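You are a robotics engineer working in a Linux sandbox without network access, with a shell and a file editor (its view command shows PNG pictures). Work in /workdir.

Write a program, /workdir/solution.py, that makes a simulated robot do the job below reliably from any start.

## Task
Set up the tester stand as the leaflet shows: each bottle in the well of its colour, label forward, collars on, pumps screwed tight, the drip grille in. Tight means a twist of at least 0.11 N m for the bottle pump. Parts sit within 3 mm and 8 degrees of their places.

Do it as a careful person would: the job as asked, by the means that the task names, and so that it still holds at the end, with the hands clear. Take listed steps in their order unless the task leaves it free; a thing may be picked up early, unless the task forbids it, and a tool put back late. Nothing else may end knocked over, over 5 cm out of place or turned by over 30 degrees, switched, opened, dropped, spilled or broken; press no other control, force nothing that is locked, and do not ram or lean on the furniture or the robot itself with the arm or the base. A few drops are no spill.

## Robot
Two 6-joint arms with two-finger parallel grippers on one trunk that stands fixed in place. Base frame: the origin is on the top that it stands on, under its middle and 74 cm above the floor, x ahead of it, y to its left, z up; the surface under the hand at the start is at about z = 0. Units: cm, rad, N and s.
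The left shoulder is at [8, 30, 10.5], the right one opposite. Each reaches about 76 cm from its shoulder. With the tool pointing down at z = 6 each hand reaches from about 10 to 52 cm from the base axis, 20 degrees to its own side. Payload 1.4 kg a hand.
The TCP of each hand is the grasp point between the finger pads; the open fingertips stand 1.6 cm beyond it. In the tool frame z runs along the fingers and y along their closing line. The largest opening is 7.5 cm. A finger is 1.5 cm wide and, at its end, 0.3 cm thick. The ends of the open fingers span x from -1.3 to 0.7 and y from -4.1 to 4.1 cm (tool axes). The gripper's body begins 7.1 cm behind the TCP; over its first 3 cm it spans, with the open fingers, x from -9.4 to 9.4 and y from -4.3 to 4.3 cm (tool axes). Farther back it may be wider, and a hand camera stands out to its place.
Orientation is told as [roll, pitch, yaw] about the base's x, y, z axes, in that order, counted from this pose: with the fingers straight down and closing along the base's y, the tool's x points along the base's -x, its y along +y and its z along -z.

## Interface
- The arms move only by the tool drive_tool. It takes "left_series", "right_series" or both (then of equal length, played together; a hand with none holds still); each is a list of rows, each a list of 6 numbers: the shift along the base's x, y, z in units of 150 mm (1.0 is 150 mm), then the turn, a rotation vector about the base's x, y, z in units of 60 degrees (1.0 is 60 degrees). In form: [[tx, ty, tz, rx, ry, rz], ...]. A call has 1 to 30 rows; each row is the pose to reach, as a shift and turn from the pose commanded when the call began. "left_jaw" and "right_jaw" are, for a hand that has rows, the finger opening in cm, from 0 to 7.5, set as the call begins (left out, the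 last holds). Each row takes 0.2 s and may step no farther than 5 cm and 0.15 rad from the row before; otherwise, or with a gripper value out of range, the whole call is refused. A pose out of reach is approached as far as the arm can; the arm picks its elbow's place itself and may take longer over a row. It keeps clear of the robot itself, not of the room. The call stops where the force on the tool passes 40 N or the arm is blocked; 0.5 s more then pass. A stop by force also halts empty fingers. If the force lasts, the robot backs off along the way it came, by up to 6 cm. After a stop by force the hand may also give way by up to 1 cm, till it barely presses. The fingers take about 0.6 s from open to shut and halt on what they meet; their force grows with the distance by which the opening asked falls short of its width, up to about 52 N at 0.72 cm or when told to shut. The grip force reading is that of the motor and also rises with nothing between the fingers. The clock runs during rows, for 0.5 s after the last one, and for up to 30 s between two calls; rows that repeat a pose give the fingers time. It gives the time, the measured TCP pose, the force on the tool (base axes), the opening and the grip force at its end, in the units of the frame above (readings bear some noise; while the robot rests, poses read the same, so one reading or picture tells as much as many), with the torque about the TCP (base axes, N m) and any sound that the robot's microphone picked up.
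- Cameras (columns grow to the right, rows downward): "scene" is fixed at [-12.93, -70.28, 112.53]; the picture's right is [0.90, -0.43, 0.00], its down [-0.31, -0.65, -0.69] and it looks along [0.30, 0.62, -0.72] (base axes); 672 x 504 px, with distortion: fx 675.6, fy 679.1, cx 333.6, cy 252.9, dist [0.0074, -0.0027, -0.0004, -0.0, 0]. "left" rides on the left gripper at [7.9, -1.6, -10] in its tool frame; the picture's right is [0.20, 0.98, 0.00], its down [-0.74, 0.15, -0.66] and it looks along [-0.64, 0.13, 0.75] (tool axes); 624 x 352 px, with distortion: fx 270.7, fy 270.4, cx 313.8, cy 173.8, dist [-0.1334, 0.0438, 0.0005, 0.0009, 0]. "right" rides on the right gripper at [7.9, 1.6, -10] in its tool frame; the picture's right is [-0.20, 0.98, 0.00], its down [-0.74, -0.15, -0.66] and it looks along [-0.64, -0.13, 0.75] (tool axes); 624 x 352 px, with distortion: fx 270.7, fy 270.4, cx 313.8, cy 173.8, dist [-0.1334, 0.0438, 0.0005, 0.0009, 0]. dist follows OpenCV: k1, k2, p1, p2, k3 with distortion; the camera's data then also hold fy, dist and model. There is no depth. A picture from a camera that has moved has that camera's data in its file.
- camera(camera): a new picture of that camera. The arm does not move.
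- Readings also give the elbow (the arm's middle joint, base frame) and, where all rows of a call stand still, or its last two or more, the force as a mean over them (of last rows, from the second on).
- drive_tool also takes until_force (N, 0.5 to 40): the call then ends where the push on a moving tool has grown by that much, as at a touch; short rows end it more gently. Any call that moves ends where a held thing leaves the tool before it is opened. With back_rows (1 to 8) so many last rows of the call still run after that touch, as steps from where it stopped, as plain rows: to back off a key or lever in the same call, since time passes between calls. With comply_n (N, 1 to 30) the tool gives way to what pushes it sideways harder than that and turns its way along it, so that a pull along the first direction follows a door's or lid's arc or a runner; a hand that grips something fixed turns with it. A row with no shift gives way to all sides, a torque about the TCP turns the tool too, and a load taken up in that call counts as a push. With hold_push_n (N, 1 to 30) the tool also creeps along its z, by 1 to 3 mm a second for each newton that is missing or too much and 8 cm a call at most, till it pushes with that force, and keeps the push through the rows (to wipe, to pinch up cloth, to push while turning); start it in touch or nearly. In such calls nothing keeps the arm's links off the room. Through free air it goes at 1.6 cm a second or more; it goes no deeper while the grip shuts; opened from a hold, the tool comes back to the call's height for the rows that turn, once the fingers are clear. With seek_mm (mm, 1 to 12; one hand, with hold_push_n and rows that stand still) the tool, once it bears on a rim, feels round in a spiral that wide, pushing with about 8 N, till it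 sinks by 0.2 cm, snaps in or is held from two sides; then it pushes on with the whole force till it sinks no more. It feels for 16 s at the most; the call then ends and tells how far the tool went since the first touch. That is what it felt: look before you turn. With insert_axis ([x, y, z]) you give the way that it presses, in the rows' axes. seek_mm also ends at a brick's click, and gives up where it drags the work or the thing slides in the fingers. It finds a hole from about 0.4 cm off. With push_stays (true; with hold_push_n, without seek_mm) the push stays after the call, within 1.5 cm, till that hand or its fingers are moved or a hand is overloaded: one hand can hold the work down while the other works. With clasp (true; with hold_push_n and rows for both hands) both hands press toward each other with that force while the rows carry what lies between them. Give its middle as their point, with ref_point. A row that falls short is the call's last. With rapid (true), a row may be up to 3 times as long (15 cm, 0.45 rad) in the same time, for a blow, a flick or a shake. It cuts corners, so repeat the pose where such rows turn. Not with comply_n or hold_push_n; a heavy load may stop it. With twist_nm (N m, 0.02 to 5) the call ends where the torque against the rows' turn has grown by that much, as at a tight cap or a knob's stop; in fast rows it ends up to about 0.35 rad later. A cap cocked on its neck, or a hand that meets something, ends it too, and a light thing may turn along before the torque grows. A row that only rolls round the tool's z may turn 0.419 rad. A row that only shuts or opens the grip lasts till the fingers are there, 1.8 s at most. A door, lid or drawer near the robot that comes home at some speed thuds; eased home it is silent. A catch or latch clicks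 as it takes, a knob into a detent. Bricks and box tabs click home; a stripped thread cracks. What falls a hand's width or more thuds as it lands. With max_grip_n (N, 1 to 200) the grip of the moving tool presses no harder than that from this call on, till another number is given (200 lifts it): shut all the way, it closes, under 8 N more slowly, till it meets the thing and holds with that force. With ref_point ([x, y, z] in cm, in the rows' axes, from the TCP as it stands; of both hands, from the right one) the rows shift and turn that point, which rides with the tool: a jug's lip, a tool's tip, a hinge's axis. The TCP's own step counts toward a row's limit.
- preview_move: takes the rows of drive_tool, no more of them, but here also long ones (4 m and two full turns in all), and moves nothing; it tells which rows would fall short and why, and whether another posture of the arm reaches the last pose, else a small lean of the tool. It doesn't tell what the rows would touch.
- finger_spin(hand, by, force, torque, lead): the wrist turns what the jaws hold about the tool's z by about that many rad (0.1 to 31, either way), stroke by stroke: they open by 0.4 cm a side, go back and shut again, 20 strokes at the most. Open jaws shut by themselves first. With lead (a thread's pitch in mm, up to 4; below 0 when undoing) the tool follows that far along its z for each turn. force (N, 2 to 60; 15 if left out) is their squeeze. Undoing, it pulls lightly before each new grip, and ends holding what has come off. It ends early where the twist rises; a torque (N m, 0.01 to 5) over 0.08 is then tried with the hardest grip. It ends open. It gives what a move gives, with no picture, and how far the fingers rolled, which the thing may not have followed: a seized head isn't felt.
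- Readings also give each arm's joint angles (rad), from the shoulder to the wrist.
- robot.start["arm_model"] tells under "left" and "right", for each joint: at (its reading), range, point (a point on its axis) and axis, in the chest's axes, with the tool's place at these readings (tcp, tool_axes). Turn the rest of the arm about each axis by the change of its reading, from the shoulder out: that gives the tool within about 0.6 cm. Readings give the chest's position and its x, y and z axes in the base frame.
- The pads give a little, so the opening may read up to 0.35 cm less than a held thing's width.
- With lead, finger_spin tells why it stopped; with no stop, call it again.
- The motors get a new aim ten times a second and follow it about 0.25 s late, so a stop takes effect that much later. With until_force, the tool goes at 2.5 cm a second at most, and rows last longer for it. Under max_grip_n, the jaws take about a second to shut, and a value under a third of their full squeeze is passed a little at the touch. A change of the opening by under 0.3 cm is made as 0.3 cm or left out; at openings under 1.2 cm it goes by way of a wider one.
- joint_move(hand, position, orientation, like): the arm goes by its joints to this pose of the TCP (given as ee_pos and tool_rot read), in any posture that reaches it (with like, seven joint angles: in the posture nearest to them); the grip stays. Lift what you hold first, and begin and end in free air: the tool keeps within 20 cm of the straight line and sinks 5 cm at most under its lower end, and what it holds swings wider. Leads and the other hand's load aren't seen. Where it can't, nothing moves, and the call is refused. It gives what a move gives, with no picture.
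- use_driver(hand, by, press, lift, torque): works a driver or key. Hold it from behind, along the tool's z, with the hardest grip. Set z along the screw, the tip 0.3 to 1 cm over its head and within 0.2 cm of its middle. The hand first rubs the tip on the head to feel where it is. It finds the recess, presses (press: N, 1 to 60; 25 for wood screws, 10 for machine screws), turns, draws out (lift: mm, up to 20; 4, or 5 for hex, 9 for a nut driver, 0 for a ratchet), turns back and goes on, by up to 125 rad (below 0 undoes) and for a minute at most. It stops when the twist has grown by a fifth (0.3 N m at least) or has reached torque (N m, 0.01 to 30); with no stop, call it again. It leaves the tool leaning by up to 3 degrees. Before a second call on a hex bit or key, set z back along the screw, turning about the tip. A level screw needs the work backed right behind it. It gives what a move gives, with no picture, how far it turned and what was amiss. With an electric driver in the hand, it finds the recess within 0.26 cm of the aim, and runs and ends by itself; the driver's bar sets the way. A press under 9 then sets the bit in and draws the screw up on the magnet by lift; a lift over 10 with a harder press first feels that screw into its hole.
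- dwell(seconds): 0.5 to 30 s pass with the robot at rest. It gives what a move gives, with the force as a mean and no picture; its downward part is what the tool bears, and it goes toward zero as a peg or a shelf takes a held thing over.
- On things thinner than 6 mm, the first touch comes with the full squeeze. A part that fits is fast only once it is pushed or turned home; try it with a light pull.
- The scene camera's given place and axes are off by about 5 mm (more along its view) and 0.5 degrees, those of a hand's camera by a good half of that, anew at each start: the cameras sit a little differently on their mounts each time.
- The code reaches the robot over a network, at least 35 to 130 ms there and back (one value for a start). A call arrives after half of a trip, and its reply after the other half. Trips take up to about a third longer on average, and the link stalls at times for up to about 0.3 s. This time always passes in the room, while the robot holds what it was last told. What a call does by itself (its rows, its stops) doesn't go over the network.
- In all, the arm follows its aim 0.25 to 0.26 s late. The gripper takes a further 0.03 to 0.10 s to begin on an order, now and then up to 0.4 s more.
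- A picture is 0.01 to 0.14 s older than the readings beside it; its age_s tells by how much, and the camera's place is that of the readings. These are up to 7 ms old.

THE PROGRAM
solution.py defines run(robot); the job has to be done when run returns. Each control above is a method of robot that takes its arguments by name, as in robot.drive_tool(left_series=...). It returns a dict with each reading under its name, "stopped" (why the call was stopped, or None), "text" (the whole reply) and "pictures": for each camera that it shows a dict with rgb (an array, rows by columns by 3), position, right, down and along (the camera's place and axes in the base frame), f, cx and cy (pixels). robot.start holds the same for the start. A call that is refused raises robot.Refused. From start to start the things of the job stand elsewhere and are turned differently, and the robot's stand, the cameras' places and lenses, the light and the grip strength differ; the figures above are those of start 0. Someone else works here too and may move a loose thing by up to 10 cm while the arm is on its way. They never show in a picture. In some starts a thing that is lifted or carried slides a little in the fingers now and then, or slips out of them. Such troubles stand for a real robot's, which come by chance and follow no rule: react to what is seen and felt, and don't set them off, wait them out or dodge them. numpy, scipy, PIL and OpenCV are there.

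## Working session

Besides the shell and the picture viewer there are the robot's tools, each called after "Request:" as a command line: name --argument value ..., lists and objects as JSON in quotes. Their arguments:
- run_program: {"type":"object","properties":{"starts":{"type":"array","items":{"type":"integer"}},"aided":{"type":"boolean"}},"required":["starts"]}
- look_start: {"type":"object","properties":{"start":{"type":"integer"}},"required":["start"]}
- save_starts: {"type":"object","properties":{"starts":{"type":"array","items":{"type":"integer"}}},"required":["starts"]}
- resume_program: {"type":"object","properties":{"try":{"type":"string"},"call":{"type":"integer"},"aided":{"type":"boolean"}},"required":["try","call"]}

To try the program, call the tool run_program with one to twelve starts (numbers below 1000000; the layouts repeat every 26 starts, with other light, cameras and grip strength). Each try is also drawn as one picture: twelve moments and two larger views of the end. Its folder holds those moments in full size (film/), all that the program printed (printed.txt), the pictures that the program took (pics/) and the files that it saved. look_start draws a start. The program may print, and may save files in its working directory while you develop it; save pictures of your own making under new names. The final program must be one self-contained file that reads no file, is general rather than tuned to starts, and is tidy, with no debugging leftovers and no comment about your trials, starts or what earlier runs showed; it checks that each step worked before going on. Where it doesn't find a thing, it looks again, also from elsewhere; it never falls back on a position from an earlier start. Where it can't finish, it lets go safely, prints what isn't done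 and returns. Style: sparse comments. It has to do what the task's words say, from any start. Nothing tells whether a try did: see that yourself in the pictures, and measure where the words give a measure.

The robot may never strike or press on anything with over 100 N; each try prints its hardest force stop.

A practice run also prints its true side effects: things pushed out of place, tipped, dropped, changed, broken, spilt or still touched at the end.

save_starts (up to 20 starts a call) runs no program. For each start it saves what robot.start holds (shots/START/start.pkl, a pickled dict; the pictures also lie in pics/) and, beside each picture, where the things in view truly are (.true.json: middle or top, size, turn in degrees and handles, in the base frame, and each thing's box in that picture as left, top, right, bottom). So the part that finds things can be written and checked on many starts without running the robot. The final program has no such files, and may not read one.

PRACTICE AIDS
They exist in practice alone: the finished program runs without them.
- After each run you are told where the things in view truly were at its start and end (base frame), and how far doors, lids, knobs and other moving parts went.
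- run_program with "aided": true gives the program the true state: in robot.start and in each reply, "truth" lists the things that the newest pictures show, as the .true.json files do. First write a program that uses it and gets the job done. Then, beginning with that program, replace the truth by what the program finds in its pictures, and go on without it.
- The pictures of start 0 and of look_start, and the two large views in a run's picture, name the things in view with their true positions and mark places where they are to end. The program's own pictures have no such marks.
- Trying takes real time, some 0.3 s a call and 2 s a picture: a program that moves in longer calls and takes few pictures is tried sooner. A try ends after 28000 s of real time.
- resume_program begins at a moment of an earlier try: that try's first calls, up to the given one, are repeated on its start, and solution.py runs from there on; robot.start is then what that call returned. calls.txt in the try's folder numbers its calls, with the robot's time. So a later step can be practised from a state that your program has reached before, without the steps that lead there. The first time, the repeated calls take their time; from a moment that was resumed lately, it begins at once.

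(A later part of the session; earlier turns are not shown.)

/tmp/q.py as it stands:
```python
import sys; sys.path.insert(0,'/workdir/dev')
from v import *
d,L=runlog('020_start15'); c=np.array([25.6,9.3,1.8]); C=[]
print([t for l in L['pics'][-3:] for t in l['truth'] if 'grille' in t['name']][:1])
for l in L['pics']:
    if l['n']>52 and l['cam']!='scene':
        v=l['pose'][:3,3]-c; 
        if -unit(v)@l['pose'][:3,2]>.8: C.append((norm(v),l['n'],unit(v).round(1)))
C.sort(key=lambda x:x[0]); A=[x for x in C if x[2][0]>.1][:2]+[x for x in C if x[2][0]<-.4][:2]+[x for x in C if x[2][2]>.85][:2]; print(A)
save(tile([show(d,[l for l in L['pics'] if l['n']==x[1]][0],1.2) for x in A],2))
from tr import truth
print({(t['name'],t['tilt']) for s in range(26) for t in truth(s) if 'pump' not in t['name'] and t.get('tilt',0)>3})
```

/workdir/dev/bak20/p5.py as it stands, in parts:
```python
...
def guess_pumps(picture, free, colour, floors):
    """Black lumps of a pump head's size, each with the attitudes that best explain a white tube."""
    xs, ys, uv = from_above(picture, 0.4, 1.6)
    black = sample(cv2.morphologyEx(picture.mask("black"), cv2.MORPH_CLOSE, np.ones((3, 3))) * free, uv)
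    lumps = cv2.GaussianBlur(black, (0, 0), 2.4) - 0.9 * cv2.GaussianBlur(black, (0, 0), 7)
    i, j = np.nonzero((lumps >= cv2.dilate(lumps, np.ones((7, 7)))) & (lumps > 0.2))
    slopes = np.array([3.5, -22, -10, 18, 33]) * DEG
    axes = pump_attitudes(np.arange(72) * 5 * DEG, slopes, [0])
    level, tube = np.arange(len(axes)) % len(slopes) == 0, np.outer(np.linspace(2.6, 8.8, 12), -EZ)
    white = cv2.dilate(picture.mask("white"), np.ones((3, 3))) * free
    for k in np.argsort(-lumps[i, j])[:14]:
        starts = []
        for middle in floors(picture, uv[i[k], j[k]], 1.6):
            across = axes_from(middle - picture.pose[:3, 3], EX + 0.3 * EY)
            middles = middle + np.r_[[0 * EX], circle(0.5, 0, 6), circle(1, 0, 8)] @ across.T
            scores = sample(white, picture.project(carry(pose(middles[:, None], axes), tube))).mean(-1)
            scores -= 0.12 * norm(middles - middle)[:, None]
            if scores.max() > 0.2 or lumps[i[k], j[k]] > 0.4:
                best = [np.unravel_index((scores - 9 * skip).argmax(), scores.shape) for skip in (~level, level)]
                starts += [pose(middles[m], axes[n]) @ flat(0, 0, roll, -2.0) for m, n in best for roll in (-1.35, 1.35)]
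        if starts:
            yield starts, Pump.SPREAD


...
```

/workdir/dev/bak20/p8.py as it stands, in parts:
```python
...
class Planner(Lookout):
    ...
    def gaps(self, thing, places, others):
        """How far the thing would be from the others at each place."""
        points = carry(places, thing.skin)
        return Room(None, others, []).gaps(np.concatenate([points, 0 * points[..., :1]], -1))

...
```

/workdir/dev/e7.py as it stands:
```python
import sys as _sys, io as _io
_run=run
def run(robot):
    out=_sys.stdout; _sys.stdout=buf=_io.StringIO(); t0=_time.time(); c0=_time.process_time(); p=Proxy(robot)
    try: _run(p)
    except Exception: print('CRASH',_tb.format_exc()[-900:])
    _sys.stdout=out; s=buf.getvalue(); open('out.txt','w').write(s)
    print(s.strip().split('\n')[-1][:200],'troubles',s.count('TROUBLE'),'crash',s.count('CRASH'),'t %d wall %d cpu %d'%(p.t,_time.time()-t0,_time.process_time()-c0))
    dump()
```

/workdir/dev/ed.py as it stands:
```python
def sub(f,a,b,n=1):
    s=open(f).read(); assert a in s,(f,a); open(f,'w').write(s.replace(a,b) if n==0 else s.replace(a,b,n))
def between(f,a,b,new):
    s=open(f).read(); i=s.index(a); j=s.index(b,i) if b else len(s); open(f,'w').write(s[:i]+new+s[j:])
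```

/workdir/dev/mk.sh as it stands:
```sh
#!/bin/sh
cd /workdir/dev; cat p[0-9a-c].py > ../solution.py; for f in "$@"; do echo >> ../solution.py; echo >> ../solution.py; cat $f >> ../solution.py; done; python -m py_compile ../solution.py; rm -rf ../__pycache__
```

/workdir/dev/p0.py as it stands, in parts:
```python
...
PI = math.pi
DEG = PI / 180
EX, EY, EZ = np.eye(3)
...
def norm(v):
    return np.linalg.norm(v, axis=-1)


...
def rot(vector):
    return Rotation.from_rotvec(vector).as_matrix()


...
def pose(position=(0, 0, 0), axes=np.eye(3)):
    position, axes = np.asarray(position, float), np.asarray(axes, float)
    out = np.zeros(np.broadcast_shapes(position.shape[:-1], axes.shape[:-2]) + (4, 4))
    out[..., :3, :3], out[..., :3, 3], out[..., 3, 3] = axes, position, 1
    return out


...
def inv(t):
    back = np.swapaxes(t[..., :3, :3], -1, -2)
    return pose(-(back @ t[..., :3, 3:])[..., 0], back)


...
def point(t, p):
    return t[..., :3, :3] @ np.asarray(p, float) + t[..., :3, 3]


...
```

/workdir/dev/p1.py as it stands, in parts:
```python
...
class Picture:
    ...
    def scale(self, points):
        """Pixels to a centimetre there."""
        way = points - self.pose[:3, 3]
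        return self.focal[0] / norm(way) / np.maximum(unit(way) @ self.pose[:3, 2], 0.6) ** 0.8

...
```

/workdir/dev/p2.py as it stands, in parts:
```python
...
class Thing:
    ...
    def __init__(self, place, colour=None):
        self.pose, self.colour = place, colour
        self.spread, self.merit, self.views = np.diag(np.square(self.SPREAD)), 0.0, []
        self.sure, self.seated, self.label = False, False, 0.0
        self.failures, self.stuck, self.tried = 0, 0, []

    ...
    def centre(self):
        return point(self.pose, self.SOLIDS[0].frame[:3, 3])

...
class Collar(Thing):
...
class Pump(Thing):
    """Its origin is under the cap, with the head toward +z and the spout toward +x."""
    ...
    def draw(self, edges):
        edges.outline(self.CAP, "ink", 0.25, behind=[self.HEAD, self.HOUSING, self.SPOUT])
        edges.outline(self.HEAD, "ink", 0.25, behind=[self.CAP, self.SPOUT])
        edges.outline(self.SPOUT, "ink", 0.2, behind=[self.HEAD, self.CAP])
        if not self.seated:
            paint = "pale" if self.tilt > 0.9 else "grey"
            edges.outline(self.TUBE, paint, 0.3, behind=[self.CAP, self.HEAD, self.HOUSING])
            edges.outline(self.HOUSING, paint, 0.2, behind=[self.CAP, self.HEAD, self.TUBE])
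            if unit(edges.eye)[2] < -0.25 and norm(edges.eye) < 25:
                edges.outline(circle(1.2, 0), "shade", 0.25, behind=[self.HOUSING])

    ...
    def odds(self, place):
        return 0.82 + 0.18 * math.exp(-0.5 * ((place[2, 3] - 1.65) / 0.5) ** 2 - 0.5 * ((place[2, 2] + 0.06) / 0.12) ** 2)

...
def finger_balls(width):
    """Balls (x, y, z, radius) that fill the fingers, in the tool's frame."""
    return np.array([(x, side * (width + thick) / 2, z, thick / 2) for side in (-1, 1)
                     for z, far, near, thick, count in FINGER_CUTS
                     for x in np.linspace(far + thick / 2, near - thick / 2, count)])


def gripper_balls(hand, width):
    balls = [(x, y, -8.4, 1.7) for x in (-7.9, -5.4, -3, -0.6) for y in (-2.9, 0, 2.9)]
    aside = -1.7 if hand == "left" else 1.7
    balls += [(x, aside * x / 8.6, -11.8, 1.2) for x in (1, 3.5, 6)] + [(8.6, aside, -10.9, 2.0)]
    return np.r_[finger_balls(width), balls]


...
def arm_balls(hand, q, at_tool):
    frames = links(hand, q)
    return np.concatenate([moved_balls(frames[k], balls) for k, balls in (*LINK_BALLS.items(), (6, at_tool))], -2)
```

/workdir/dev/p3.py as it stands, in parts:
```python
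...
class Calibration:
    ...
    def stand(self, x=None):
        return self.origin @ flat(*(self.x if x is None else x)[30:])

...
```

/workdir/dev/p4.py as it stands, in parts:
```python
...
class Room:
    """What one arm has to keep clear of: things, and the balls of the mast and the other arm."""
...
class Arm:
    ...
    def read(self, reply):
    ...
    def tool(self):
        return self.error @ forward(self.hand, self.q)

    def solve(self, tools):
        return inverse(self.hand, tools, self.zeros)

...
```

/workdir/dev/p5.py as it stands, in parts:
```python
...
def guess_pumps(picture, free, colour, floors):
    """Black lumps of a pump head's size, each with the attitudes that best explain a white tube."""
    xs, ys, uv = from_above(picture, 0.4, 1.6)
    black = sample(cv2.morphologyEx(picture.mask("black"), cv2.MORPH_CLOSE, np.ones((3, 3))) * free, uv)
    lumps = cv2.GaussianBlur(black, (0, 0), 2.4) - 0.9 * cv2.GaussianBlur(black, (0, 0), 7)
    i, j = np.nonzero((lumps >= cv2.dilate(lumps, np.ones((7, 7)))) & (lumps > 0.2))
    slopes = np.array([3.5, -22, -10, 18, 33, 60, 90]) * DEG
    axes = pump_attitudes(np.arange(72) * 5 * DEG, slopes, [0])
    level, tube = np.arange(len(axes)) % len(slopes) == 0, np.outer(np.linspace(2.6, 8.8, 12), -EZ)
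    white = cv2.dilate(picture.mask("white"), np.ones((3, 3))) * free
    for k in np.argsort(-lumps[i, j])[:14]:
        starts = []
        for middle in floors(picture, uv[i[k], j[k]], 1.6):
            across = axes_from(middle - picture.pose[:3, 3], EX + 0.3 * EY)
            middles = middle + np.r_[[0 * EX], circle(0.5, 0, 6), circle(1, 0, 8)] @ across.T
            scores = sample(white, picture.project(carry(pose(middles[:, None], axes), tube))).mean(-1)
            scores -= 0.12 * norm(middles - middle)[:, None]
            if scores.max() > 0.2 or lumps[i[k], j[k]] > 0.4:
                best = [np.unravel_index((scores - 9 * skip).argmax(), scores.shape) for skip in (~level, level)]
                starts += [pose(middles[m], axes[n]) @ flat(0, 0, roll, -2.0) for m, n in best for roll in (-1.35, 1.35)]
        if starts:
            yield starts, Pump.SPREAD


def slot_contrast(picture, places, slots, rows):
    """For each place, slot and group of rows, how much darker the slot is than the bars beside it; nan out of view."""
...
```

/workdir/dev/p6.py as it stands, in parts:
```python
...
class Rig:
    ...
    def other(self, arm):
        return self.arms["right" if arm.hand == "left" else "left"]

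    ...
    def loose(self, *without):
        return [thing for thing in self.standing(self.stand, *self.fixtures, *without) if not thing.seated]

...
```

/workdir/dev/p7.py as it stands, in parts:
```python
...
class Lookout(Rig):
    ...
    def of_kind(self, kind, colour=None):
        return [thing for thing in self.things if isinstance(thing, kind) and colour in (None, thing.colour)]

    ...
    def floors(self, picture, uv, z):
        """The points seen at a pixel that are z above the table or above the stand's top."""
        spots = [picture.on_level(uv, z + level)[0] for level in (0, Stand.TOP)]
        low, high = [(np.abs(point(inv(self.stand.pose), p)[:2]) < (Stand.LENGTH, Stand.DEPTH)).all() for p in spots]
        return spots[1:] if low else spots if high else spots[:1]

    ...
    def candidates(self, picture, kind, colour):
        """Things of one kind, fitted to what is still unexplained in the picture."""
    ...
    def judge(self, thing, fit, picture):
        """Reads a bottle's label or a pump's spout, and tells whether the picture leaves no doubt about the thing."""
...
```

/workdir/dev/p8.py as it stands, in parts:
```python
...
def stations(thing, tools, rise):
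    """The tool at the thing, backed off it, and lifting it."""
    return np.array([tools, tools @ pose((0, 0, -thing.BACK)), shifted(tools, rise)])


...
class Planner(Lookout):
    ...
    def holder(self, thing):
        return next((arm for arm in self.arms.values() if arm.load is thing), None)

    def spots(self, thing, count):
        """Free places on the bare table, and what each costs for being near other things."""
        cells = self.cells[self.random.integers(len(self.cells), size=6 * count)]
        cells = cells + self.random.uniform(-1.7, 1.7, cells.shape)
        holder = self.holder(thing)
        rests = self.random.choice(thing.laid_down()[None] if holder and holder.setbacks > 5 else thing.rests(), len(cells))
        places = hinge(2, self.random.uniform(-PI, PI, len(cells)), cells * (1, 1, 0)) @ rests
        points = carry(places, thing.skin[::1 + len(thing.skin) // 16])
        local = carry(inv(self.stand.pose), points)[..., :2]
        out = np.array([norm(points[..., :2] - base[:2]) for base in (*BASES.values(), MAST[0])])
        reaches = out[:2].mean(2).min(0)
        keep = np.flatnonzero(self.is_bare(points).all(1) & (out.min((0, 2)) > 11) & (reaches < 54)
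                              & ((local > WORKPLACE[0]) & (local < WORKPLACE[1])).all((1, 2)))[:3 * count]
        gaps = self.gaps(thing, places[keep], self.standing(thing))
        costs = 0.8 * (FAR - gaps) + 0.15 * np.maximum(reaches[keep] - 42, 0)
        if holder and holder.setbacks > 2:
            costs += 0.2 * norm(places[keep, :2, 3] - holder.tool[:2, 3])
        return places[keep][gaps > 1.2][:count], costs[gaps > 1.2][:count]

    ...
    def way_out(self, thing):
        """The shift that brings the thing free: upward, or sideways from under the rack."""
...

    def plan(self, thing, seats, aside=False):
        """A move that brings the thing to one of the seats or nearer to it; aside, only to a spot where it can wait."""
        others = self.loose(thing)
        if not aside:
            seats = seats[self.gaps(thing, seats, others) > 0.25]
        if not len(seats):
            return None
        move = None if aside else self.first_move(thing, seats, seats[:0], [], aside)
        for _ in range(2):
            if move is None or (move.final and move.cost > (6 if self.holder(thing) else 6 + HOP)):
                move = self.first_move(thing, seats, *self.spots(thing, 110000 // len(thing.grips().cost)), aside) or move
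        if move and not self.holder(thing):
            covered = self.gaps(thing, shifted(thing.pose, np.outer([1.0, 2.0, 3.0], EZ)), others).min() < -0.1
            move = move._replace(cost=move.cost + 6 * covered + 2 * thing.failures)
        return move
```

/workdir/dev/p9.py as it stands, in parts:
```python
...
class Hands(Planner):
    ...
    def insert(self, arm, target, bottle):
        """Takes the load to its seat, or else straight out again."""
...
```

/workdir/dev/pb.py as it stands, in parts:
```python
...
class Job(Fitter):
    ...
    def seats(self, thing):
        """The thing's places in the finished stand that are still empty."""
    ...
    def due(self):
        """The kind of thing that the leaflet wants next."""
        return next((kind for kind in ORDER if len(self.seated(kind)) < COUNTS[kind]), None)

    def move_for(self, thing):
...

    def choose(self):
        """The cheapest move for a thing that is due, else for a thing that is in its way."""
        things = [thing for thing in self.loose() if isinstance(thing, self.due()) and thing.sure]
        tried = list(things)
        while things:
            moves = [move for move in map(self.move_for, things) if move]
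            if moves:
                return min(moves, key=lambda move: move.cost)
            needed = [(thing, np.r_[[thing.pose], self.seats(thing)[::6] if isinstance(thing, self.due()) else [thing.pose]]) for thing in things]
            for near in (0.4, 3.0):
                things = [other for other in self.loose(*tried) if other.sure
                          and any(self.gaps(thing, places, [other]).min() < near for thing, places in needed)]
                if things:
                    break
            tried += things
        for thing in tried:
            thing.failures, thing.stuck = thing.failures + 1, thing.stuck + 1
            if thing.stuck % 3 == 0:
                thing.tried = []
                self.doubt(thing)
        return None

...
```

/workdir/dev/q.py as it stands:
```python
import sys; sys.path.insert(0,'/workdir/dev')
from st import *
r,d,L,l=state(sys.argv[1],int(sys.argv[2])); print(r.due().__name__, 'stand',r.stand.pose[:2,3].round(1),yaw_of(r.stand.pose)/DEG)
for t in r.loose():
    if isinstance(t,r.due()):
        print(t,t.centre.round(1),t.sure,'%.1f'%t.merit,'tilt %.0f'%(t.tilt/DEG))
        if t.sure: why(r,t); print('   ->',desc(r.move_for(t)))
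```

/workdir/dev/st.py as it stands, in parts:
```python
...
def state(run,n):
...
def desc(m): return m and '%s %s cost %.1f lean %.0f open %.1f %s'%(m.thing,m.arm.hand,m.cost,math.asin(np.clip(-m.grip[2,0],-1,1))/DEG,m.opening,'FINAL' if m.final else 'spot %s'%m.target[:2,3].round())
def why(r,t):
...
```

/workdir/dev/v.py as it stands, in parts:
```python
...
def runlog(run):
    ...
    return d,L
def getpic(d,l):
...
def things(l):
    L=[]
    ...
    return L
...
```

View /tmp/a.png

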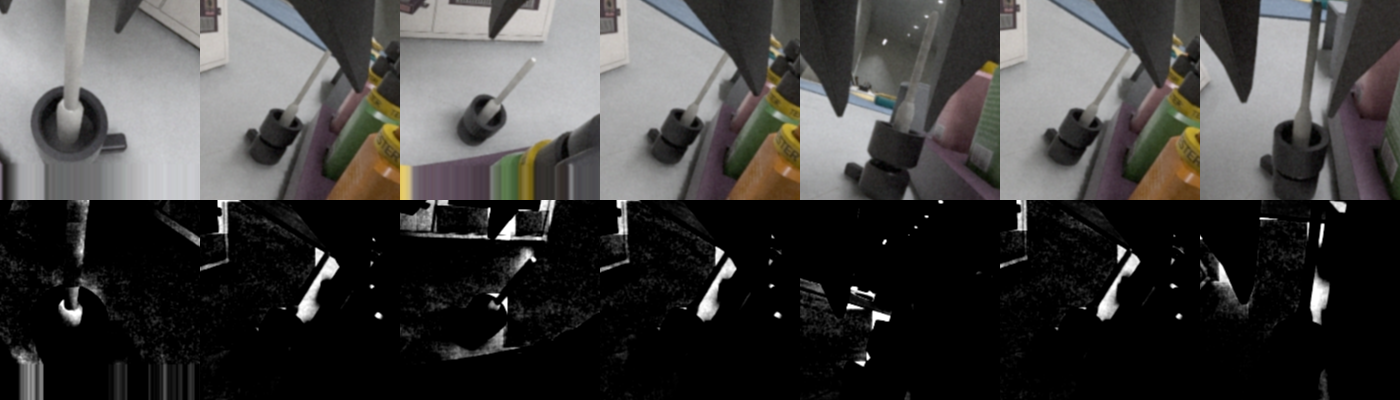

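```bash
cd /workdir/dev; cat > /tmp/e.py <<'E'
from ed import *
sub('p2.py','paint = "pale" if self.tilt > 0.9 else "grey"','paint = "pale" if abs(self.pose[2, 2]) < 0.62 else "grey"')
sub('p5.py',"np.array([3.5, -22, -10, 18, 33, 60, 90])","np.array([3.5, -22, -10, 18, 33])")
sub('p5.py','each with the attitudes that best explain a white tube."""','each with the attitudes that best explain a white tube, and standing on its head."""')
sub('p5.py','''        if starts:
            yield starts, Pump.SPREAD
''','''        if starts:
            yield starts, Pump.SPREAD
        if lumps[i[k], j[k]] > 0.3 and picture.scale(middle) > 7:
            yield [pose(spot + 2.05 * EZ, rot(PI * EX)) for spot in floors(picture, uv[i[k], j[k]], 2.2)], Collar.SPREAD[:5] + (0.14,)
''')
E
PYTHONPATH=. python /tmp/e.py; cat > /tmp/g.py <<'E'
import sys; sys.path.insert(0,'/workdir/dev')
from st import *
d,L=runlog('020_start3'); last=L['pics'][-1]['n']
r,d,L,l0=state('020_start3',last)
r.things=[t for t in r.things if t.sure]
best=None
for l in [l for l in L['pics'] if l['n']>725][:60]:
    p=getpic(d,l)
    C=[c for c in r.candidates(p,Pump,None) if norm(c[0].centre-(39.9,.3,3))<6]
    if C and l['cam']!='scene':
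        t,f=max(C,key=lambda c:c[0].merit); ok=r.judge(t,f,p)
        print(l['n'],l['cam'][0],t.centre.round(1),'tilt %.0f q %.2f sh %.2f merit %.1f'%(t.tilt/DEG,f.quality,f.share,t.merit),'scale %.1f'%p.scale(t.centre),ok)
        if ok and (best is None or t.merit>best.merit): best=t
if best: best.sure=True; r.things.append(best); why(r,best); print(desc(r.move_for(best)))
# false head-down finds
for run in ('020_start0','020_start10','020_start17','020_start18','020_start8','020_start5'):
    r,d,L,l0=state(run,45); r.things=[t for t in r.things if t.sure and not isinstance(t,Pump)]
    n=bad=0; t0=time.time()
    for l in [l for l in L['pics'] if l['cam']!='scene'][2:30]:
        p=getpic(d,l); r.stand.pose=things(l)[0].pose
        C=sorted(r.candidates(p,Pump,None),key=lambda c:-c[0].merit)
        for k,(t,f) in enumerate(C):
            if all(norm(o.centre-t.centre)>2.8 for o,_ in C[:k]):
                n+=1
                if t.tilt>2.8: bad+=1; print('   ',run,l['n'],t.centre.round(),'q %.2f merit %.1f'%(f.quality,t.merit),r.judge(t,f,p))
    print(run,n,bad,'%.0fs'%(time.time()-t0))
E
python /tmp/g.py | head -90
```

```text
728 l [39.1  5.   2.8] tilt 76 q 0.64 sh 1.00 merit 4.8 scale 14.2 True
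780 r [39.  -0.4  3.5] tilt 179 q 0.88 sh 0.61 merit 4.8 scale 12.4 True
837 l [38.9 -0.4  3.3] tilt 178 q 0.57 sh 0.92 merit 3.4 scale 24.1 False
841 l [39.6  0.1  3.3] tilt 179 q 0.88 sh 0.95 merit 7.0 scale 11.7 True
843 l [38.9 -0.4  3.2] tilt 179 q 0.81 sh 1.00 merit 6.7 scale 12.3 True
845 l [39.2 -0.3  3. ] tilt 179 q 0.67 sh 1.00 merit 3.5 scale 9.4 True
847 l [39.  -0.3  3.4] tilt 180 q 0.89 sh 1.00 merit 7.7 scale 11.8 True
857 l [39.5  0.2  3.2] tilt 179 q 0.90 sh 0.93 merit 7.1 scale 11.5 True
859 l [37.5  2.7  3. ] tilt 85 q 0.39 sh 1.00 merit 1.7 scale 21.4 False
864 l [39.6  0.1  3.2] tilt 180 q 0.85 sh 0.96 merit 6.8 scale 11.8 True
866 l [38.9 -0.2  3.3] tilt 180 q 0.70 sh 1.00 merit 5.6 scale 17.8 True
870 r [39.  -0.1  3.4] tilt 179 q 0.62 sh 0.76 merit 3.3 scale 16.9 True
888 r [39.9 -0.6  2.5] tilt 97 q 0.60 sh 0.78 merit 1.7 scale 7.1 False
pump at [5.4 9.2 3.4] axis [-0.01  0.   -1.  ] spout [ 0.68  0.73 -0.01] 480 grips
  left 57 reachable; 10 free
    lean -60 open 2.2 [3.08 4.   3.59] [(np.float64(3.08), 'green bottle'), (np.float64(3.23), 'collar')]
    lean -60 open 2.2 [3.08 3.42 3.32] [(np.float64(3.08), 'green bottle'), (np.float64(3.35), 'collar')]
    lean -45 open 2.2 [2.99 4.   3.54] [(np.float64(3.06), 'pump'), (np.float64(3.08), 'green bottle')]
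  right 54 reachable; 1 free
    lean -45 open 2.2 [0.24 0.83 1.55] [(np.float64(0.48), 'pump'), (np.float64(1.41), 'pink bottle')]
    lean -45 open 2.2 [-0.06  1.15  1.63] [(np.float64(0.08), 'pump'), (np.float64(0.7), 'pump')]
    lean -45 open 2.2 [-0.47 -0.6   1.73] [(np.float64(-0.6), 'pump'), (np.float64(1.49), 'green bottle')]
pump left cost 19.7 lean -60 open 2.2 spot [  9. -18.]
    020_start0 18 [43.  5.  3.] q 0.72 merit 1.8 False
    020_start0 25 [43.  5.  3.] q 0.54 merit 1.0 False
    020_start0 37 [24.  4.  3.] q 0.48 merit 0.6 False
    020_start0 50 [30. 45.  3.] q 0.58 merit 0.5 False
020_start0 52 4 21s
    020_start10 33 [ 8. 21.  3.] q 0.90 merit 1.0 False
    020_start10 47 [ 21. -30.   3.] q 0.59 merit 0.7 False
020_start10 38 2 15s
020_start17 34 0 16s
    020_start18 15 [24. 17.  3.] q 0.50 merit 1.0 False
    020_start18 23 [49.  9.  3.] q 0.67 merit 0.7 False
    020_start18 29 [34. 40.  3.] q 0.39 merit 0.4 False
    020_start18 45 [ 27. -16.   3.] q 0.78 merit 0.8 False
    020_start18 59 [30.  8.  6.] q 0.44 merit 0.3 False
    020_start18 61 [30.  8.  6.] q 0.41 merit 0.4 False
020_start18 45 6 15s
020_start8 64 0 18s
    020_start5 24 [36.  1.  7.] q 0.40 merit 0.7 False
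    020_start5 26 [  8. -21.   3.] q 0.45 merit 0.8 False
020_start5 34 2 17s
```

```bash
cd /workdir/dev; cat > /tmp/e.py <<'E'
from ed import *
sub('p2.py','''        return 0.82 + 0.18 * math.exp(-0.5 * ((place[2, 3] - 1.65) / 0.5) ** 2 - 0.5 * ((place[2, 2] + 0.06) / 0.12) ** 2)''',
'''        level = math.exp(-0.5 * ((place[2, 3] - 1.65) / 0.5) ** 2 - 0.5 * ((place[2, 2] + 0.06) / 0.12) ** 2)
        return 0.6 if place[2, 2] < -0.9 else 0.82 + 0.18 * level''')
E
PYTHONPATH=. python /tmp/e.py; python q.py 020_start16 330 | cut -c1-200; grep -n "PICK collar\|TROUBLE" /workdir/runs/020_start12/out.txt | tail -n +3 | head -24 | cut -c1-140; cat dv.py | head -70
```

```text
Bottle stand [39.9 14.1] -134.46969931246312
orange bottle [37.7 21.7  0.3] False 0.8 tilt 68
orange bottle [79.5 14.2  3.9] False 5.1 tilt 0
50:#188 PICK collar right cost 4.3 lean 20 open 5.9 FINAL [ 12. -53.   0.] t 311
54:#197 TROUBLE the right arm was stopped: stopped in row 6 (right hand): the held thing left the tool; the commanded pose is  
56:#203 PICK collar right cost 4.4 lean 20 open 5.9 FINAL [ 15. -54.   0.] t 336
63:#225 PICK collar right cost 4.6 lean 20 open 5.9 FINAL [16.  8.  0.] t 366
70:#242 PICK collar right cost 4.9 lean 20 open 5.9 FINAL [47. -8. -0.] t 388
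83:#296 PICK collar left cost 6.2 lean 40 open 5.9 FINAL [ 13. -24.  -0.] t 444
86:#299 TROUBLE the collar is not seen where it was 
87:#304 PICK collar left cost 9.8 lean 40 open 5.9 FINAL [ 13. -24.  -0.] t 466
90:#307 TROUBLE the collar is not seen where it was 
91:#307 PICK collar left cost 12.2 lean 40 open 5.9 FINAL [ 13. -25.   1.] t 478
93:#317 TROUBLE the left hand doesn't get to the collar 
94:#317 PICK collar left cost 18.5 lean 40 open 5.9 FINAL [ 12. -25.   1.] t 491
96:#327 TROUBLE the left hand doesn't get to the collar 
97:#327 PICK collar left cost 24.3 lean 40 open 5.9 FINAL [ 12. -25.   1.] t 503
99:#337 TROUBLE the left hand doesn't get to the collar 
100:#337 PICK collar left cost 27.5 lean 40 open 5.9 FINAL [ 12. -25.   1.] t 515
102:#347 TROUBLE the left hand doesn't get to the collar 
104:#351 PICK collar right cost 15.6 lean -30 open 5.9 FINAL [ 13. -24.   0.] t 536
106:#361 TROUBLE the right fingers were stopped 
107:#361 PICK collar right cost 19.2 lean -20 open 4.6 FINAL [ 13. -24.   0.] t 548
111:#363 TROUBLE the collar is not seen where it was 
113:#369 TROUBLE no collar can be taken 
115:#369 TROUBLE no collar can be taken 
118:#371 TROUBLE no collar can be taken 
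import pickle as _pk, time as _time, traceback as _tb
np.set_printoptions(precision=3,suppress=True,linewidth=170)
LOG=[]; RIG=[]
def rel(T,G):
    d=step_between(G,T); return '(%.2f %.2f %.2f|%.1f %.1f %.1f)'%(*d[:3],*(d[3:]/DEG))
def snap(r): return [(type(t).__name__,t.colour,t.pose.copy(),t.sure,t.seated,float(t.merit)) for t in [r.stand]+r.fixtures+r.things if t]
class Proxy:
    def __init__(s,robot): s._r=robot; s.start=robot.start; s.Refused=robot.Refused; s.n=0; s.t=0; s.calls=[]; s.truth=None
    def __getattr__(s,k):
        f=getattr(s._r,k)
        def g(**kw):
            if LOG and 'things' not in LOG[-1] and RIG: LOG[-1]['things']=snap(RIG[0])
            o=f(**kw); s.n+=1; s.t=o.get('time',s.t); s.truth=o.get('truth',getattr(s,'truth',None))
            s.calls.append((s.n,k,{a:b for a,b in kw.items() if 'series' not in a},{a:b for a,b in o.items() if a not in('pictures','truth','arm_model')},{h:a.aim.copy() for h,a in RIG[0].arms.items()} if RIG else None))
            return o
        return g
_look=Rig.look
def _lk(self,camera,*a):
    if not RIG: RIG.append(self)
    n=len(self.calibration.sightings); p=_look(self,camera,*a)
    LOG.append(dict(n=self.robot.n,cam=camera,pose=p.pose.copy(),tool=p.tool,q=p.q,width=p.width,hidden=np.packbits(p.hidden>.5),stand=len(self.calibration.sightings)>n,x=self.calibration.x.copy(),truth=self.robot.truth,grip={h:a.grip.copy() for h,a in self.arms.items() if a.load}))
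    return p
Rig.look=_lk
def say(*a): print('#%d'%RIG[0].robot.n if RIG else '#',*a)
def dump():
    if LOG and RIG: LOG[-1].setdefault('things',snap(RIG[0]))
    _pk.dump(dict(pics=LOG,calls=RIG[0].robot.calls if RIG else []),open('log.pkl','wb'))
def save_state(r,name):
    def plain(o): return {k:v for k,v in o.__dict__.items() if k not in('calibration','robot','skin','load','reply','tried')}
    _pk.dump(dict(n=r.robot.n,cal=plain(r.calibration),arms={h:plain(a) for h,a in r.arms.items()},things=[(type(t).__name__,plain(t)) for t in [r.stand]+r.fixtures+r.things],
      blanks={h:{k:v for k,v in b.__dict__.items() if k in('hidden','pose','focal','centre','dist')} for h,b in r.blanks.items()},cells=r.cells,scanned=r.scanned,bare=r.bare),open(name,'wb'))
def load_state(r,path):
    d=_pk.load(open(path,'rb')); r.calibration.__dict__.update(d['cal']); r.robot.n=d['n']; r.cells,r.scanned=d['cells'],d['scanned']; RIG.append(r); r.bare=d.get("bare",0.)
    for h,a in r.arms.items(): a.__dict__.update(d['arms'][h])
    for h,b in d['blanks'].items(): r.blanks[h]=Picture.__new__(Picture); r.blanks[h].__dict__.update(b)
    L=[]
    for k,v in d['things']: t=globals()[k](v['pose']); t.__dict__.update(v); L.append(t)
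    r.stand,r.fixtures,r.things=L[0],L[1:4],L[4:]
def extra(a): return [l for l in a.reply['text'].split('\n') if not l.startswith(('left','right','time','chest'))]
def wrapm(cls,name,pre=None,post=None):
    f=getattr(cls,name)
    def g(self,*a,**k):
        c=pre(self,*a,**k) if pre else None
        o=f(self,*a,**k)
        if post: post(self,o,c,*a,**k)
        return o
    setattr(cls,name,g)
def desc(m): return '%s %s cost %.1f lean %.0f open %.1f %s'%(m.thing,m.arm.hand,m.cost,math.asin(np.clip(-m.grip[2,0],-1,1))/DEG,m.opening,'FINAL' if m.final else 'spot %s'%m.target[:2,3].round())
wrapm(Hands,'pick',lambda s,m:say('PICK',desc(m),m.thing.pose[:3,3].round(),'t %.0f'%s.robot.t),lambda s,o,c,m:say('  held w %.2f q %.2f'%(m.arm.width,m.arm.sharp),rel(inv(m.arm.grip),m.grip)))
wrapm(Hands,'put',lambda s,m,b:say('PUT',desc(m),'t %.0f'%s.robot.t))
wrapm(Rig,'see_load',lambda s,a,p:a.grip,lambda s,o,g,a,p:(not o or norm(step_between(g,a.grip)*(1,1,1,9,9,9))>.45) and say('  load',o,'q %.2f'%a.sharp,rel(a.grip,g)))
wrapm(Hands,'hover',None,lambda s,o,c,a,t,b,h,w:say('  hover',rel(a.tool@a.grip,shifted(o,h*EZ)),'S' if LOG[-1]['stand'] else '','err',rel(a.tool,forward(a.hand,a.q))))
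wrapm(Hands,'sink',None,lambda s,o,c,a,seat,h:say('  sink %.1f'%h,o,rel(a.tool@a.grip,seat),a.reply[a.hand+'_contact_force']))
wrapm(Job,'in_seat',None,lambda s,o,c,t,p:say('  SEAT',t,o[0],rel(o[1],t.pose)))
wrapm(Job,'work',lambda s:(say('work',s.robot.t,[(k.__name__,c) for k,c in s.missing()]),s.__dict__.get('saved') or save_state(s,'s0.pkl'),setattr(s,'saved',1)))
wrapm(Lookout,'doubt',lambda s,t:say('  doubt',t,t.pose[:3,3].round()))
wrapm(Job,'recover',lambda s,e:say('TROUBLE',str(e)[:110],'' if isinstance(e,Trouble) else 'CRASH '+_tb.format_exc()[-700:]))
def steps(r,n,until=lambda:False):
    bad=0
    for _ in range(n):
        if until() or not r.undone() or bad>5: break
        try: r.step()
        except Trouble as e: r.recover(e); bad+=1
def tp(r,p):
    T=[t for t in (r.robot.truth or []) if 'pump' in t['name']]
    if not T: return ''
    t=min(T,key=lambda t:norm(np.array(t['centre'])-p.centre)); return 'TRUE %s yaw %s tilt %s'%(t['centre'],t['yaw'],t['tilt'])
wrapm(Fitter,'turn_pump',None,lambda s,o,c,a,p,b,t,k:say('  turn',a.hand[0],'%.0f'%(t/DEG),k.twist,o,'wound %.0f'%(p.wound/DEG),'seen %.0f'%(wrap(yaw_of(p.pose)+PI/2)/DEG),tp(s,p)))
```

```bash
cd /workdir/dev; cat > /tmp/g.py <<'E'
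import sys; sys.path.insert(0,'/workdir/dev')
from st import *
r,d,L,l0=state('020_start16',330)
t=[t for t in r.of_kind(Bottle,'orange') if t.merit>3][0]; t.sure=True; print(t.pose[:3,3]); 
for z in (t.pose[2,3],0):
    t.pose[2,3]=z; why(r,t); print(desc(r.move_for(t)))
r,d,L,l0=state('020_start12',294)
t=[t for t in r.loose() if isinstance(t,Collar)][0]; why(r,t); print(desc(r.move_for(t)))
print([(str(o),o.centre.round(),o.sure) for o in r.loose(t)])
print(desc(r.choose()))
E
python /tmp/g.py | cut -c1-200; python v.py 020_start12 1 298 350 357 362
```

```text
[79.524 14.208 -0.597]
orange bottle at [-27.8  28.2   3.9] axis [0. 0. 1.] spout [ 0.74 -0.67  0.  ] 276 grips
  left 14 reachable; 8 free
    lean 80 open 4.6 [2.31 2.08 4.  ] [(np.float64(2.93), 'blue bottle'), (np.float64(3.52), 'pump')]
    lean 80 open 3.3 [2.31 2.08 4.  ] [(np.float64(2.93), 'blue bottle'), (np.float64(3.52), 'pump')]
    lean 80 open 3.3 [2.31 1.55 4.  ] [(np.float64(1.99), 'collar'), (np.float64(3.11), 'pump')]
  right 0 reachable; 0 free
orange bottle left cost 12.7 lean 80 open 4.6 spot [-26. -16.]
orange bottle at [-27.8  28.2   4.5] axis [0. 0. 1.] spout [ 0.74 -0.67  0.  ] 276 grips
  left 14 reachable; 8 free
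    lean 80 open 4.6 [2.31 2.67 4.  ] [(np.float64(4.0), 'blue bottle'), (np.float64(4.0), 'cartons')]
    lean 80 open 3.3 [2.31 2.67 4.  ] [(np.float64(4.0), 'blue bottle'), (np.float64(4.0), 'cartons')]
    lean 80 open 3.3 [2.31 2.07 4.  ] [(np.float64(2.51), 'collar'), (np.float64(3.49), 'pump')]
  right 0 reachable; 0 free
orange bottle left cost 12.4 lean 80 open 4.6 spot [-27. -26.]
collar at [ 11.3 -20.9   0.4] axis [-0.  0.  1.] spout [-0.  1. -0.] 384 grips
  left 40 reachable; 0 free
    lean 40 open 5.9 [0.   3.55 1.09] [(np.float64(3.93), 'stand'), (np.float64(4.0), 'blue bottle')]
    lean 40 open 4.6 [0.   3.55 0.89] [(np.float64(3.93), 'stand'), (np.float64(4.0), 'blue bottle')]
    lean 40 open 4.6 [-0.46  2.79  0.02] [(np.float64(4.0), 'blue bottle'), (np.float64(4.0), 'cartons')]
  right 228 reachable; 0 free
    lean -30 open 5.9 [-0.18  1.41  0.4 ] [(np.float64(0.77), 'pump'), (np.float64(1.87), 'stand')]
    lean -30 open 4.6 [-0.18  1.41  0.4 ] [(np.float64(1.13), 'pump'), (np.float64(1.87), 'stand')]
    lean -20 open 4.6 [-0.4   1.28 -0.09] [(np.float64(2.22), 'pump'), (np.float64(2.68), 'collar')]
None
[('pump', array([ 25., -26.,   1.]), True), ('pump', array([ 48., -28.,   1.]), True), ('pump', array([ 35., -33.,   2.]), True), ('pump', array([ 43., -36.,   1.]), True)]
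None
```

View /tmp/a.png

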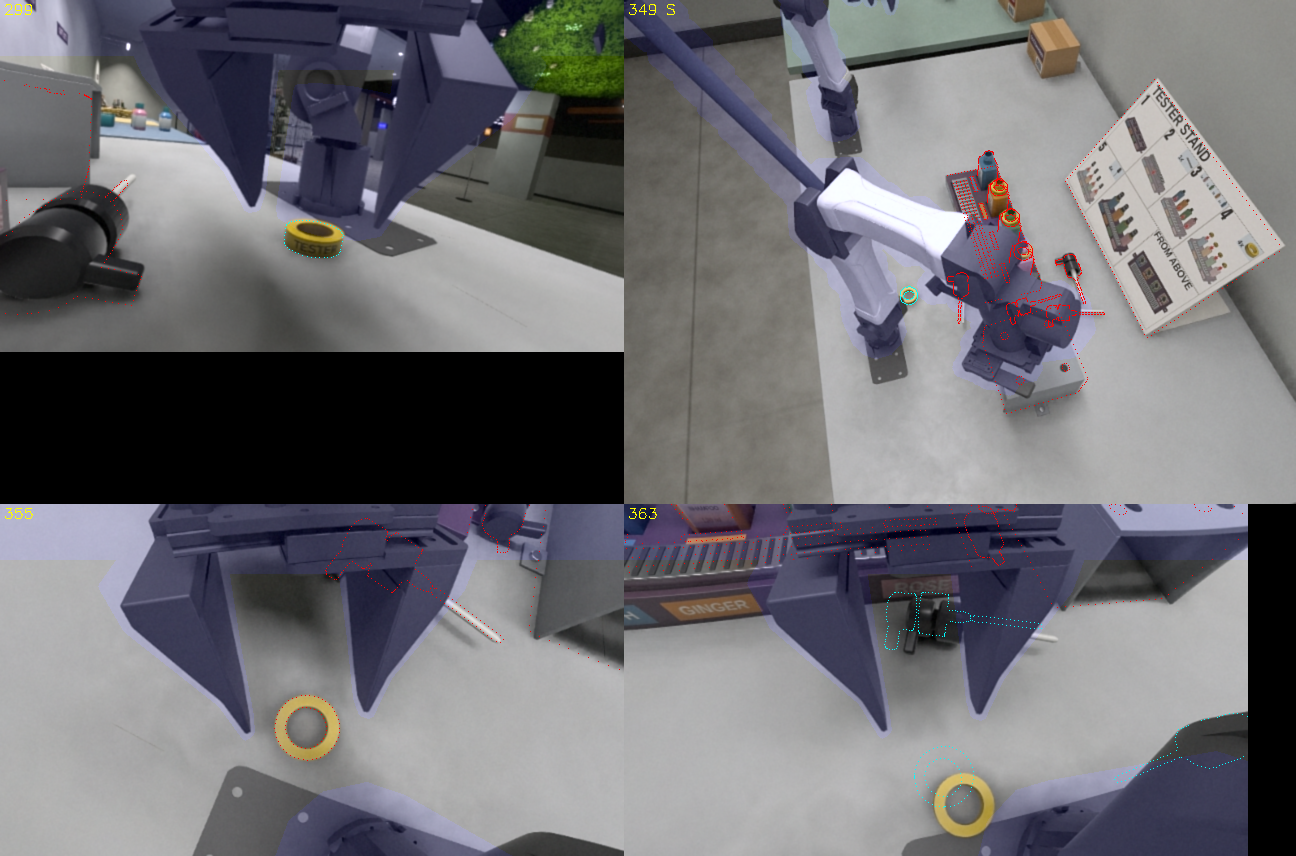

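```bash
cd /workdir/dev; cat > /tmp/e.py <<'E'
from ed import *
sub('p2.py',"    return np.r_[finger_balls(width), balls]","    return np.r_[[(-8.8, y, -7.7, 0.7) for y in np.linspace(-3.6, 3.6, 6)], finger_balls(width), balls]")
sub('p8.py','''        if holder and holder.setbacks > 2:
''','''        for other in self.loose(thing):
            costs += 4 * (other.stuck > 0 or other.wanted) * (norm(places[keep, :3, 3] - other.centre) < 19)
        if holder and holder.setbacks > 2:
''')
sub('p8.py','(other.stuck > 0 or other.wanted)','other.hindered')
sub('p2.py',"self.failures, self.stuck, self.tried = 0, 0, []","self.failures, self.stuck, self.hindered, self.tried = 0, 0, False, []")
sub('p8.py','''    def plan(self, thing, seats''','''    def brushed(self, move, margin):
        """The loose things that the arm comes so near to at the ends of a move."""
        thing, hand = move.thing, move.arm.hand
        tools = np.r_[stations(thing, thing.pose @ move.grip, self.way_out(thing)), [self.stand.pose @ move.target @ move.grip][:move.final or None]]
        balls = arm_balls(hand, move.arm.solve(tools[:3 + move.final])[0], gripper_balls(hand, move.opening))
        return [other for other in self.loose(thing) if Room(hand, [other], []).gaps(balls).min() < margin]

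    def plan(self, thing, seats''')
sub('p8.py',"[self.stand.pose @ move.target @ move.grip][:move.final or None]]","[self.stand.pose @ move.target @ move.grip]]")
between('pb.py','    def choose(self):','''        for thing in tried:''','''    def in_the_way(self, thing):
        """The loose things that hinder the move that there would be without them."""
        everything, others = self.things, self.loose(thing)
        self.things = [other for other in everything if other not in others]
        try:
            move = self.move_for(thing)
        finally:
            self.things = everything
        places = np.r_[[thing.pose], self.seats(thing)[::6] if isinstance(thing, self.due()) else [thing.pose]]
        thing.hindered = True
        return [other for other in others if self.gaps(thing, places, [other]).min() < 0.4] + (self.brushed(move, 1.5) if move else [])

    def choose(self):
        """The cheapest move for a thing that is due, else for a thing that is in its way."""
        things = [thing for thing in self.loose() if isinstance(thing, self.due()) and thing.sure]
        tried, cramped = list(things), []
        while things:
            moves = sorted(filter(None, map(self.move_for, things)), key=lambda move: move.cost)
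            for move in moves:
                if not (move.thing.stuck and self.brushed(move, 0.8)):
                    return move
            cramped += moves
            hindering = [other for thing in things for other in self.in_the_way(thing)]
            things = [other for other in self.loose(*tried) if other.sure and other in hindering]
            tried += things
        if cramped:
            return cramped[0]
''')
E
PYTHONPATH=. python /tmp/e.py; cat > /tmp/g.py <<'E'
import sys; sys.path.insert(0,'/workdir/dev')
from st import *
r,d,L,l0=state('020_start12',294)
t=[t for t in r.loose() if isinstance(t,Collar)][0]; why(r,t)
for k in range(3):
    t0=time.time(); m=r.choose(); print(desc(m),t.stuck,m and (r.stand.pose@m.target)[:2,3],'%.0fs'%(time.time()-t0))
r.things.remove(m.thing); m=r.choose(); print(desc(m))
E
python /tmp/g.py | cut -c1-200
```

```text
collar at [ 11.3 -20.9   0.4] axis [-0.  0.  1.] spout [-0.  1. -0.] 384 grips
  left 40 reachable; 0 free
    lean 40 open 5.9 [-0.11  3.55  1.09] [(np.float64(3.93), 'stand'), (np.float64(4.0), 'blue bottle')]
    lean 40 open 4.6 [-0.11  3.55  0.89] [(np.float64(3.93), 'stand'), (np.float64(4.0), 'blue bottle')]
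    lean 40 open 4.6 [-0.54  2.79  0.02] [(np.float64(4.0), 'blue bottle'), (np.float64(4.0), 'cartons')]
  right 228 reachable; 0 free
    lean -30 open 5.9 [-0.18  1.41  0.4 ] [(np.float64(0.77), 'pump'), (np.float64(1.8), 'stand')]
    lean -30 open 4.6 [-0.18  1.41  0.4 ] [(np.float64(1.13), 'pump'), (np.float64(1.8), 'stand')]
    lean -20 open 4.6 [-0.4   1.28 -0.09] [(np.float64(2.2), 'pump'), (np.float64(2.68), 'collar')]
None 1 None 4s
None 2 None 4s
collar left cost 12.1 lean 40 open 5.9 FINAL 2 [37.267 -0.951] 0s
None
```

```bash
cd /workdir/dev; cat > /tmp/g.py <<'E'
import sys; sys.path.insert(0,'/workdir/dev')
from st import *
r,d,L,l0=state('020_start12',356)
P=min(r.of_kind(Pump),key=lambda p:norm(p.centre-(25,-26,1))); print(P.pose.round(2))
for l in L['pics']:
    if 350<l['n']<365: print(l['n'],l['cam'],None if l['tool'] is None else l['tool'][:3,3].round(1),[(t['name'][-6:],t['centre'],t['yaw'],t['tilt']) for t in l['truth'] if norm(np.array(t['centre'][:2])-(20,-26))<10])
a=r.arms['right']
for c in L['calls']:
    if 351<c[0]<364 and c[1]=='drive_tool':
        a.read(c[3]); B=arm_balls('right',a.q,gripper_balls('right',a.width)); G=Room('right',[P],[]).gaps(B[:,None]); k=G.argmin()
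        print(c[0],a.tool[:3,3].round(1),a.tool[:3,2].round(2),a.tool[:3,0].round(2),c[3]['right_contact_force'],c[3]['right_ft_torque'],round(a.width,1),'gap %.2f'%G[k],k,B[k].round(1),point(inv(a.tool),P.centre).round(1))
E
python /tmp/g.py | cut -c1-260
```

```text
[[ -0.92  -0.21   0.33  23.75]
 [  0.3    0.18   0.94 -26.58]
 [ -0.26   0.96  -0.1    2.18]
 [  0.     0.     0.     1.  ]]
351 right [ 14.6 -15.3  14.6] [('collar', [12.8, -23.3, 0.5], 149.0, 0), ('e pump', [23.0, -27.1, 1.5], 153.0, 93)]
353 right [ 15.6 -22.5   5.5] [('collar', [12.8, -23.3, 0.5], 149.0, 0), ('e pump', [23.0, -27.1, 1.5], 153.0, 93)]
355 right [ 14.1 -23.3   3.4] [('collar', [12.8, -23.3, 0.5], 149.0, 0), ('e pump', [23.0, -27.1, 1.5], 153.0, 93)]
363 right [ 16.2 -23.5   6. ] [('collar', [10.9, -24.1, 0.5], 160.0, 0), ('e pump', [22.1, -27.9, 1.6], 148.0, 94)]
352 [ 15.6 -22.5   5.5] [-0.46 -0.25 -0.86] [-0.74 -0.43  0.52] [0.0, -1.0, 0.0] [0.04, 0.02, -0.05] 5.9 gap 3.09 45 [ 25.1 -21.9   7.4   1.2] [-6.7 -7.  -0.1]
354 [ 14.1 -23.4   3.5] [-0.46 -0.25 -0.85] [-0.73 -0.44  0.52] [1.5, 0.7, 0.1] [0.0, 0.02, -0.01] 5.9 gap 1.14 45 [ 23.6 -22.7   5.2   1.2] [-7.  -7.  -2.8]
356 [ 13.9 -23.9   2.6] [-0.43 -0.28 -0.86] [-0.74 -0.43  0.51] [1.4, 3.8, 11.6] [0.1, -1.32, 0.45] 5.9 gap 0.65 45 [ 23.3 -23.    4.6   1.2] [-7.  -6.8 -3.4]
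357 [ 13.8 -24.    2.4] [-0.42 -0.28 -0.86] [-0.75 -0.43  0.51] [1.4, 5.2, 17.8] [0.12, -2.13, 0.51] 5.9 gap 0.50 45 [ 23.2 -23.2   4.5   1.2] [-7.1 -6.7 -3.6]
358 [ 13.8 -24.    2.4] [-0.43 -0.28 -0.86] [-0.75 -0.43  0.51] [1.1, 4.7, 22.0] [0.14, -2.53, 0.47] 5.9 gap 0.47 45 [ 23.2 -23.2   4.4   1.2] [-7.1 -6.7 -3.7]
359 [ 13.8 -23.9   2.3] [-0.43 -0.27 -0.86] [-0.75 -0.42  0.51] [2.5, 5.4, 26.1] [0.16, -3.09, 0.59] 5.9 gap 0.47 45 [ 23.1 -23.2   4.4   1.2] [-7.1 -6.7 -3.7]
360 [ 13.7 -23.9   2.1] [-0.43 -0.27 -0.86] [-0.75 -0.42  0.51] [2.4, 4.7, 31.0] [0.22, -3.59, 0.53] 5.9 gap 0.33 45 [ 23.1 -23.2   4.2   1.2] [-7.1 -6.7 -4. ]
361 [ 12. -24.   2.] [-0.52 -0.25 -0.82] [-0.69 -0.43  0.58] [-1.3, -0.3, 0.0] [0.04, -0.06, 0.02] 2.9 gap 0.13 13 [ 23.9 -21.5   3.    0.7] [-7.6 -7.4 -6. ]
362 [ 16.2 -23.5   6.1] [-0.3  -0.03 -0.95] [-0.95  0.01  0.3 ] [0.5, -0.3, -0.9] [0.01, -0.04, 0.04] 4.6 gap 4.00 0 [  7.1 -29.6  18.5   4.2] [-8.7 -2.   1.5]
```

```bash
cd /workdir/dev; cat > /tmp/e.py <<'E'
from ed import *
sub('p2.py',"    return np.r_[[(-8.8, y, -7.7, 0.7) for y in np.linspace(-3.6, 3.6, 6)], finger_balls(width), balls]",
"""    edges = [(-8.8, y, -7.7, 0.7) for y in np.linspace(-3.6, 3.6, 5)]
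    edges += [(-7.5, side * (width / 2 + y), -6.1, 0.6) for side in (-1, 1) for y in (0.6, 1.8)]
    return np.r_[edges, finger_balls(width), balls]""")
E
PYTHONPATH=. python /tmp/e.py; cat > /tmp/g.py <<'E'
import sys; sys.path.insert(0,'/workdir/dev')
from st import *
r,d,L,l0=state('020_start12',294)
t=[t for t in r.loose() if isinstance(t,Collar)][0]
for k in range(9):
    t0=time.time(); m=r.choose(); print(desc(m),t.stuck,m and (r.stand.pose@m.target)[:2,3],'%.0fs'%(time.time()-t0)); t.sure=True
    if m and m.thing is t and m.arm.hand=='left': t.tried+=3*[(m.arm,t.pose@m.grip)]
    elif m and m.thing is not t: m.thing.pose=r.stand.pose@m.target
    elif m: break
E
python /tmp/g.py | cut -c1-200
```

```text
None 1 None 4s
collar left cost 15.0 lean 40 open 5.9 FINAL 1 [37.267 -0.951] 2s
None 2 None 3s
pump right cost 11.0 lean 78 open 4.1 spot [ 39. -23.] 2 [ 10.385 -51.99 ] 1s
collar right cost 12.3 lean -30 open 5.9 FINAL 2 [ 36.869 -17.346] 0s
```

```bash
cd /workdir/dev; ./mk.sh dv.py e7.py; python -m pyflakes ../solution.py 2>/dev/null | head
```

```text
(no output)
```

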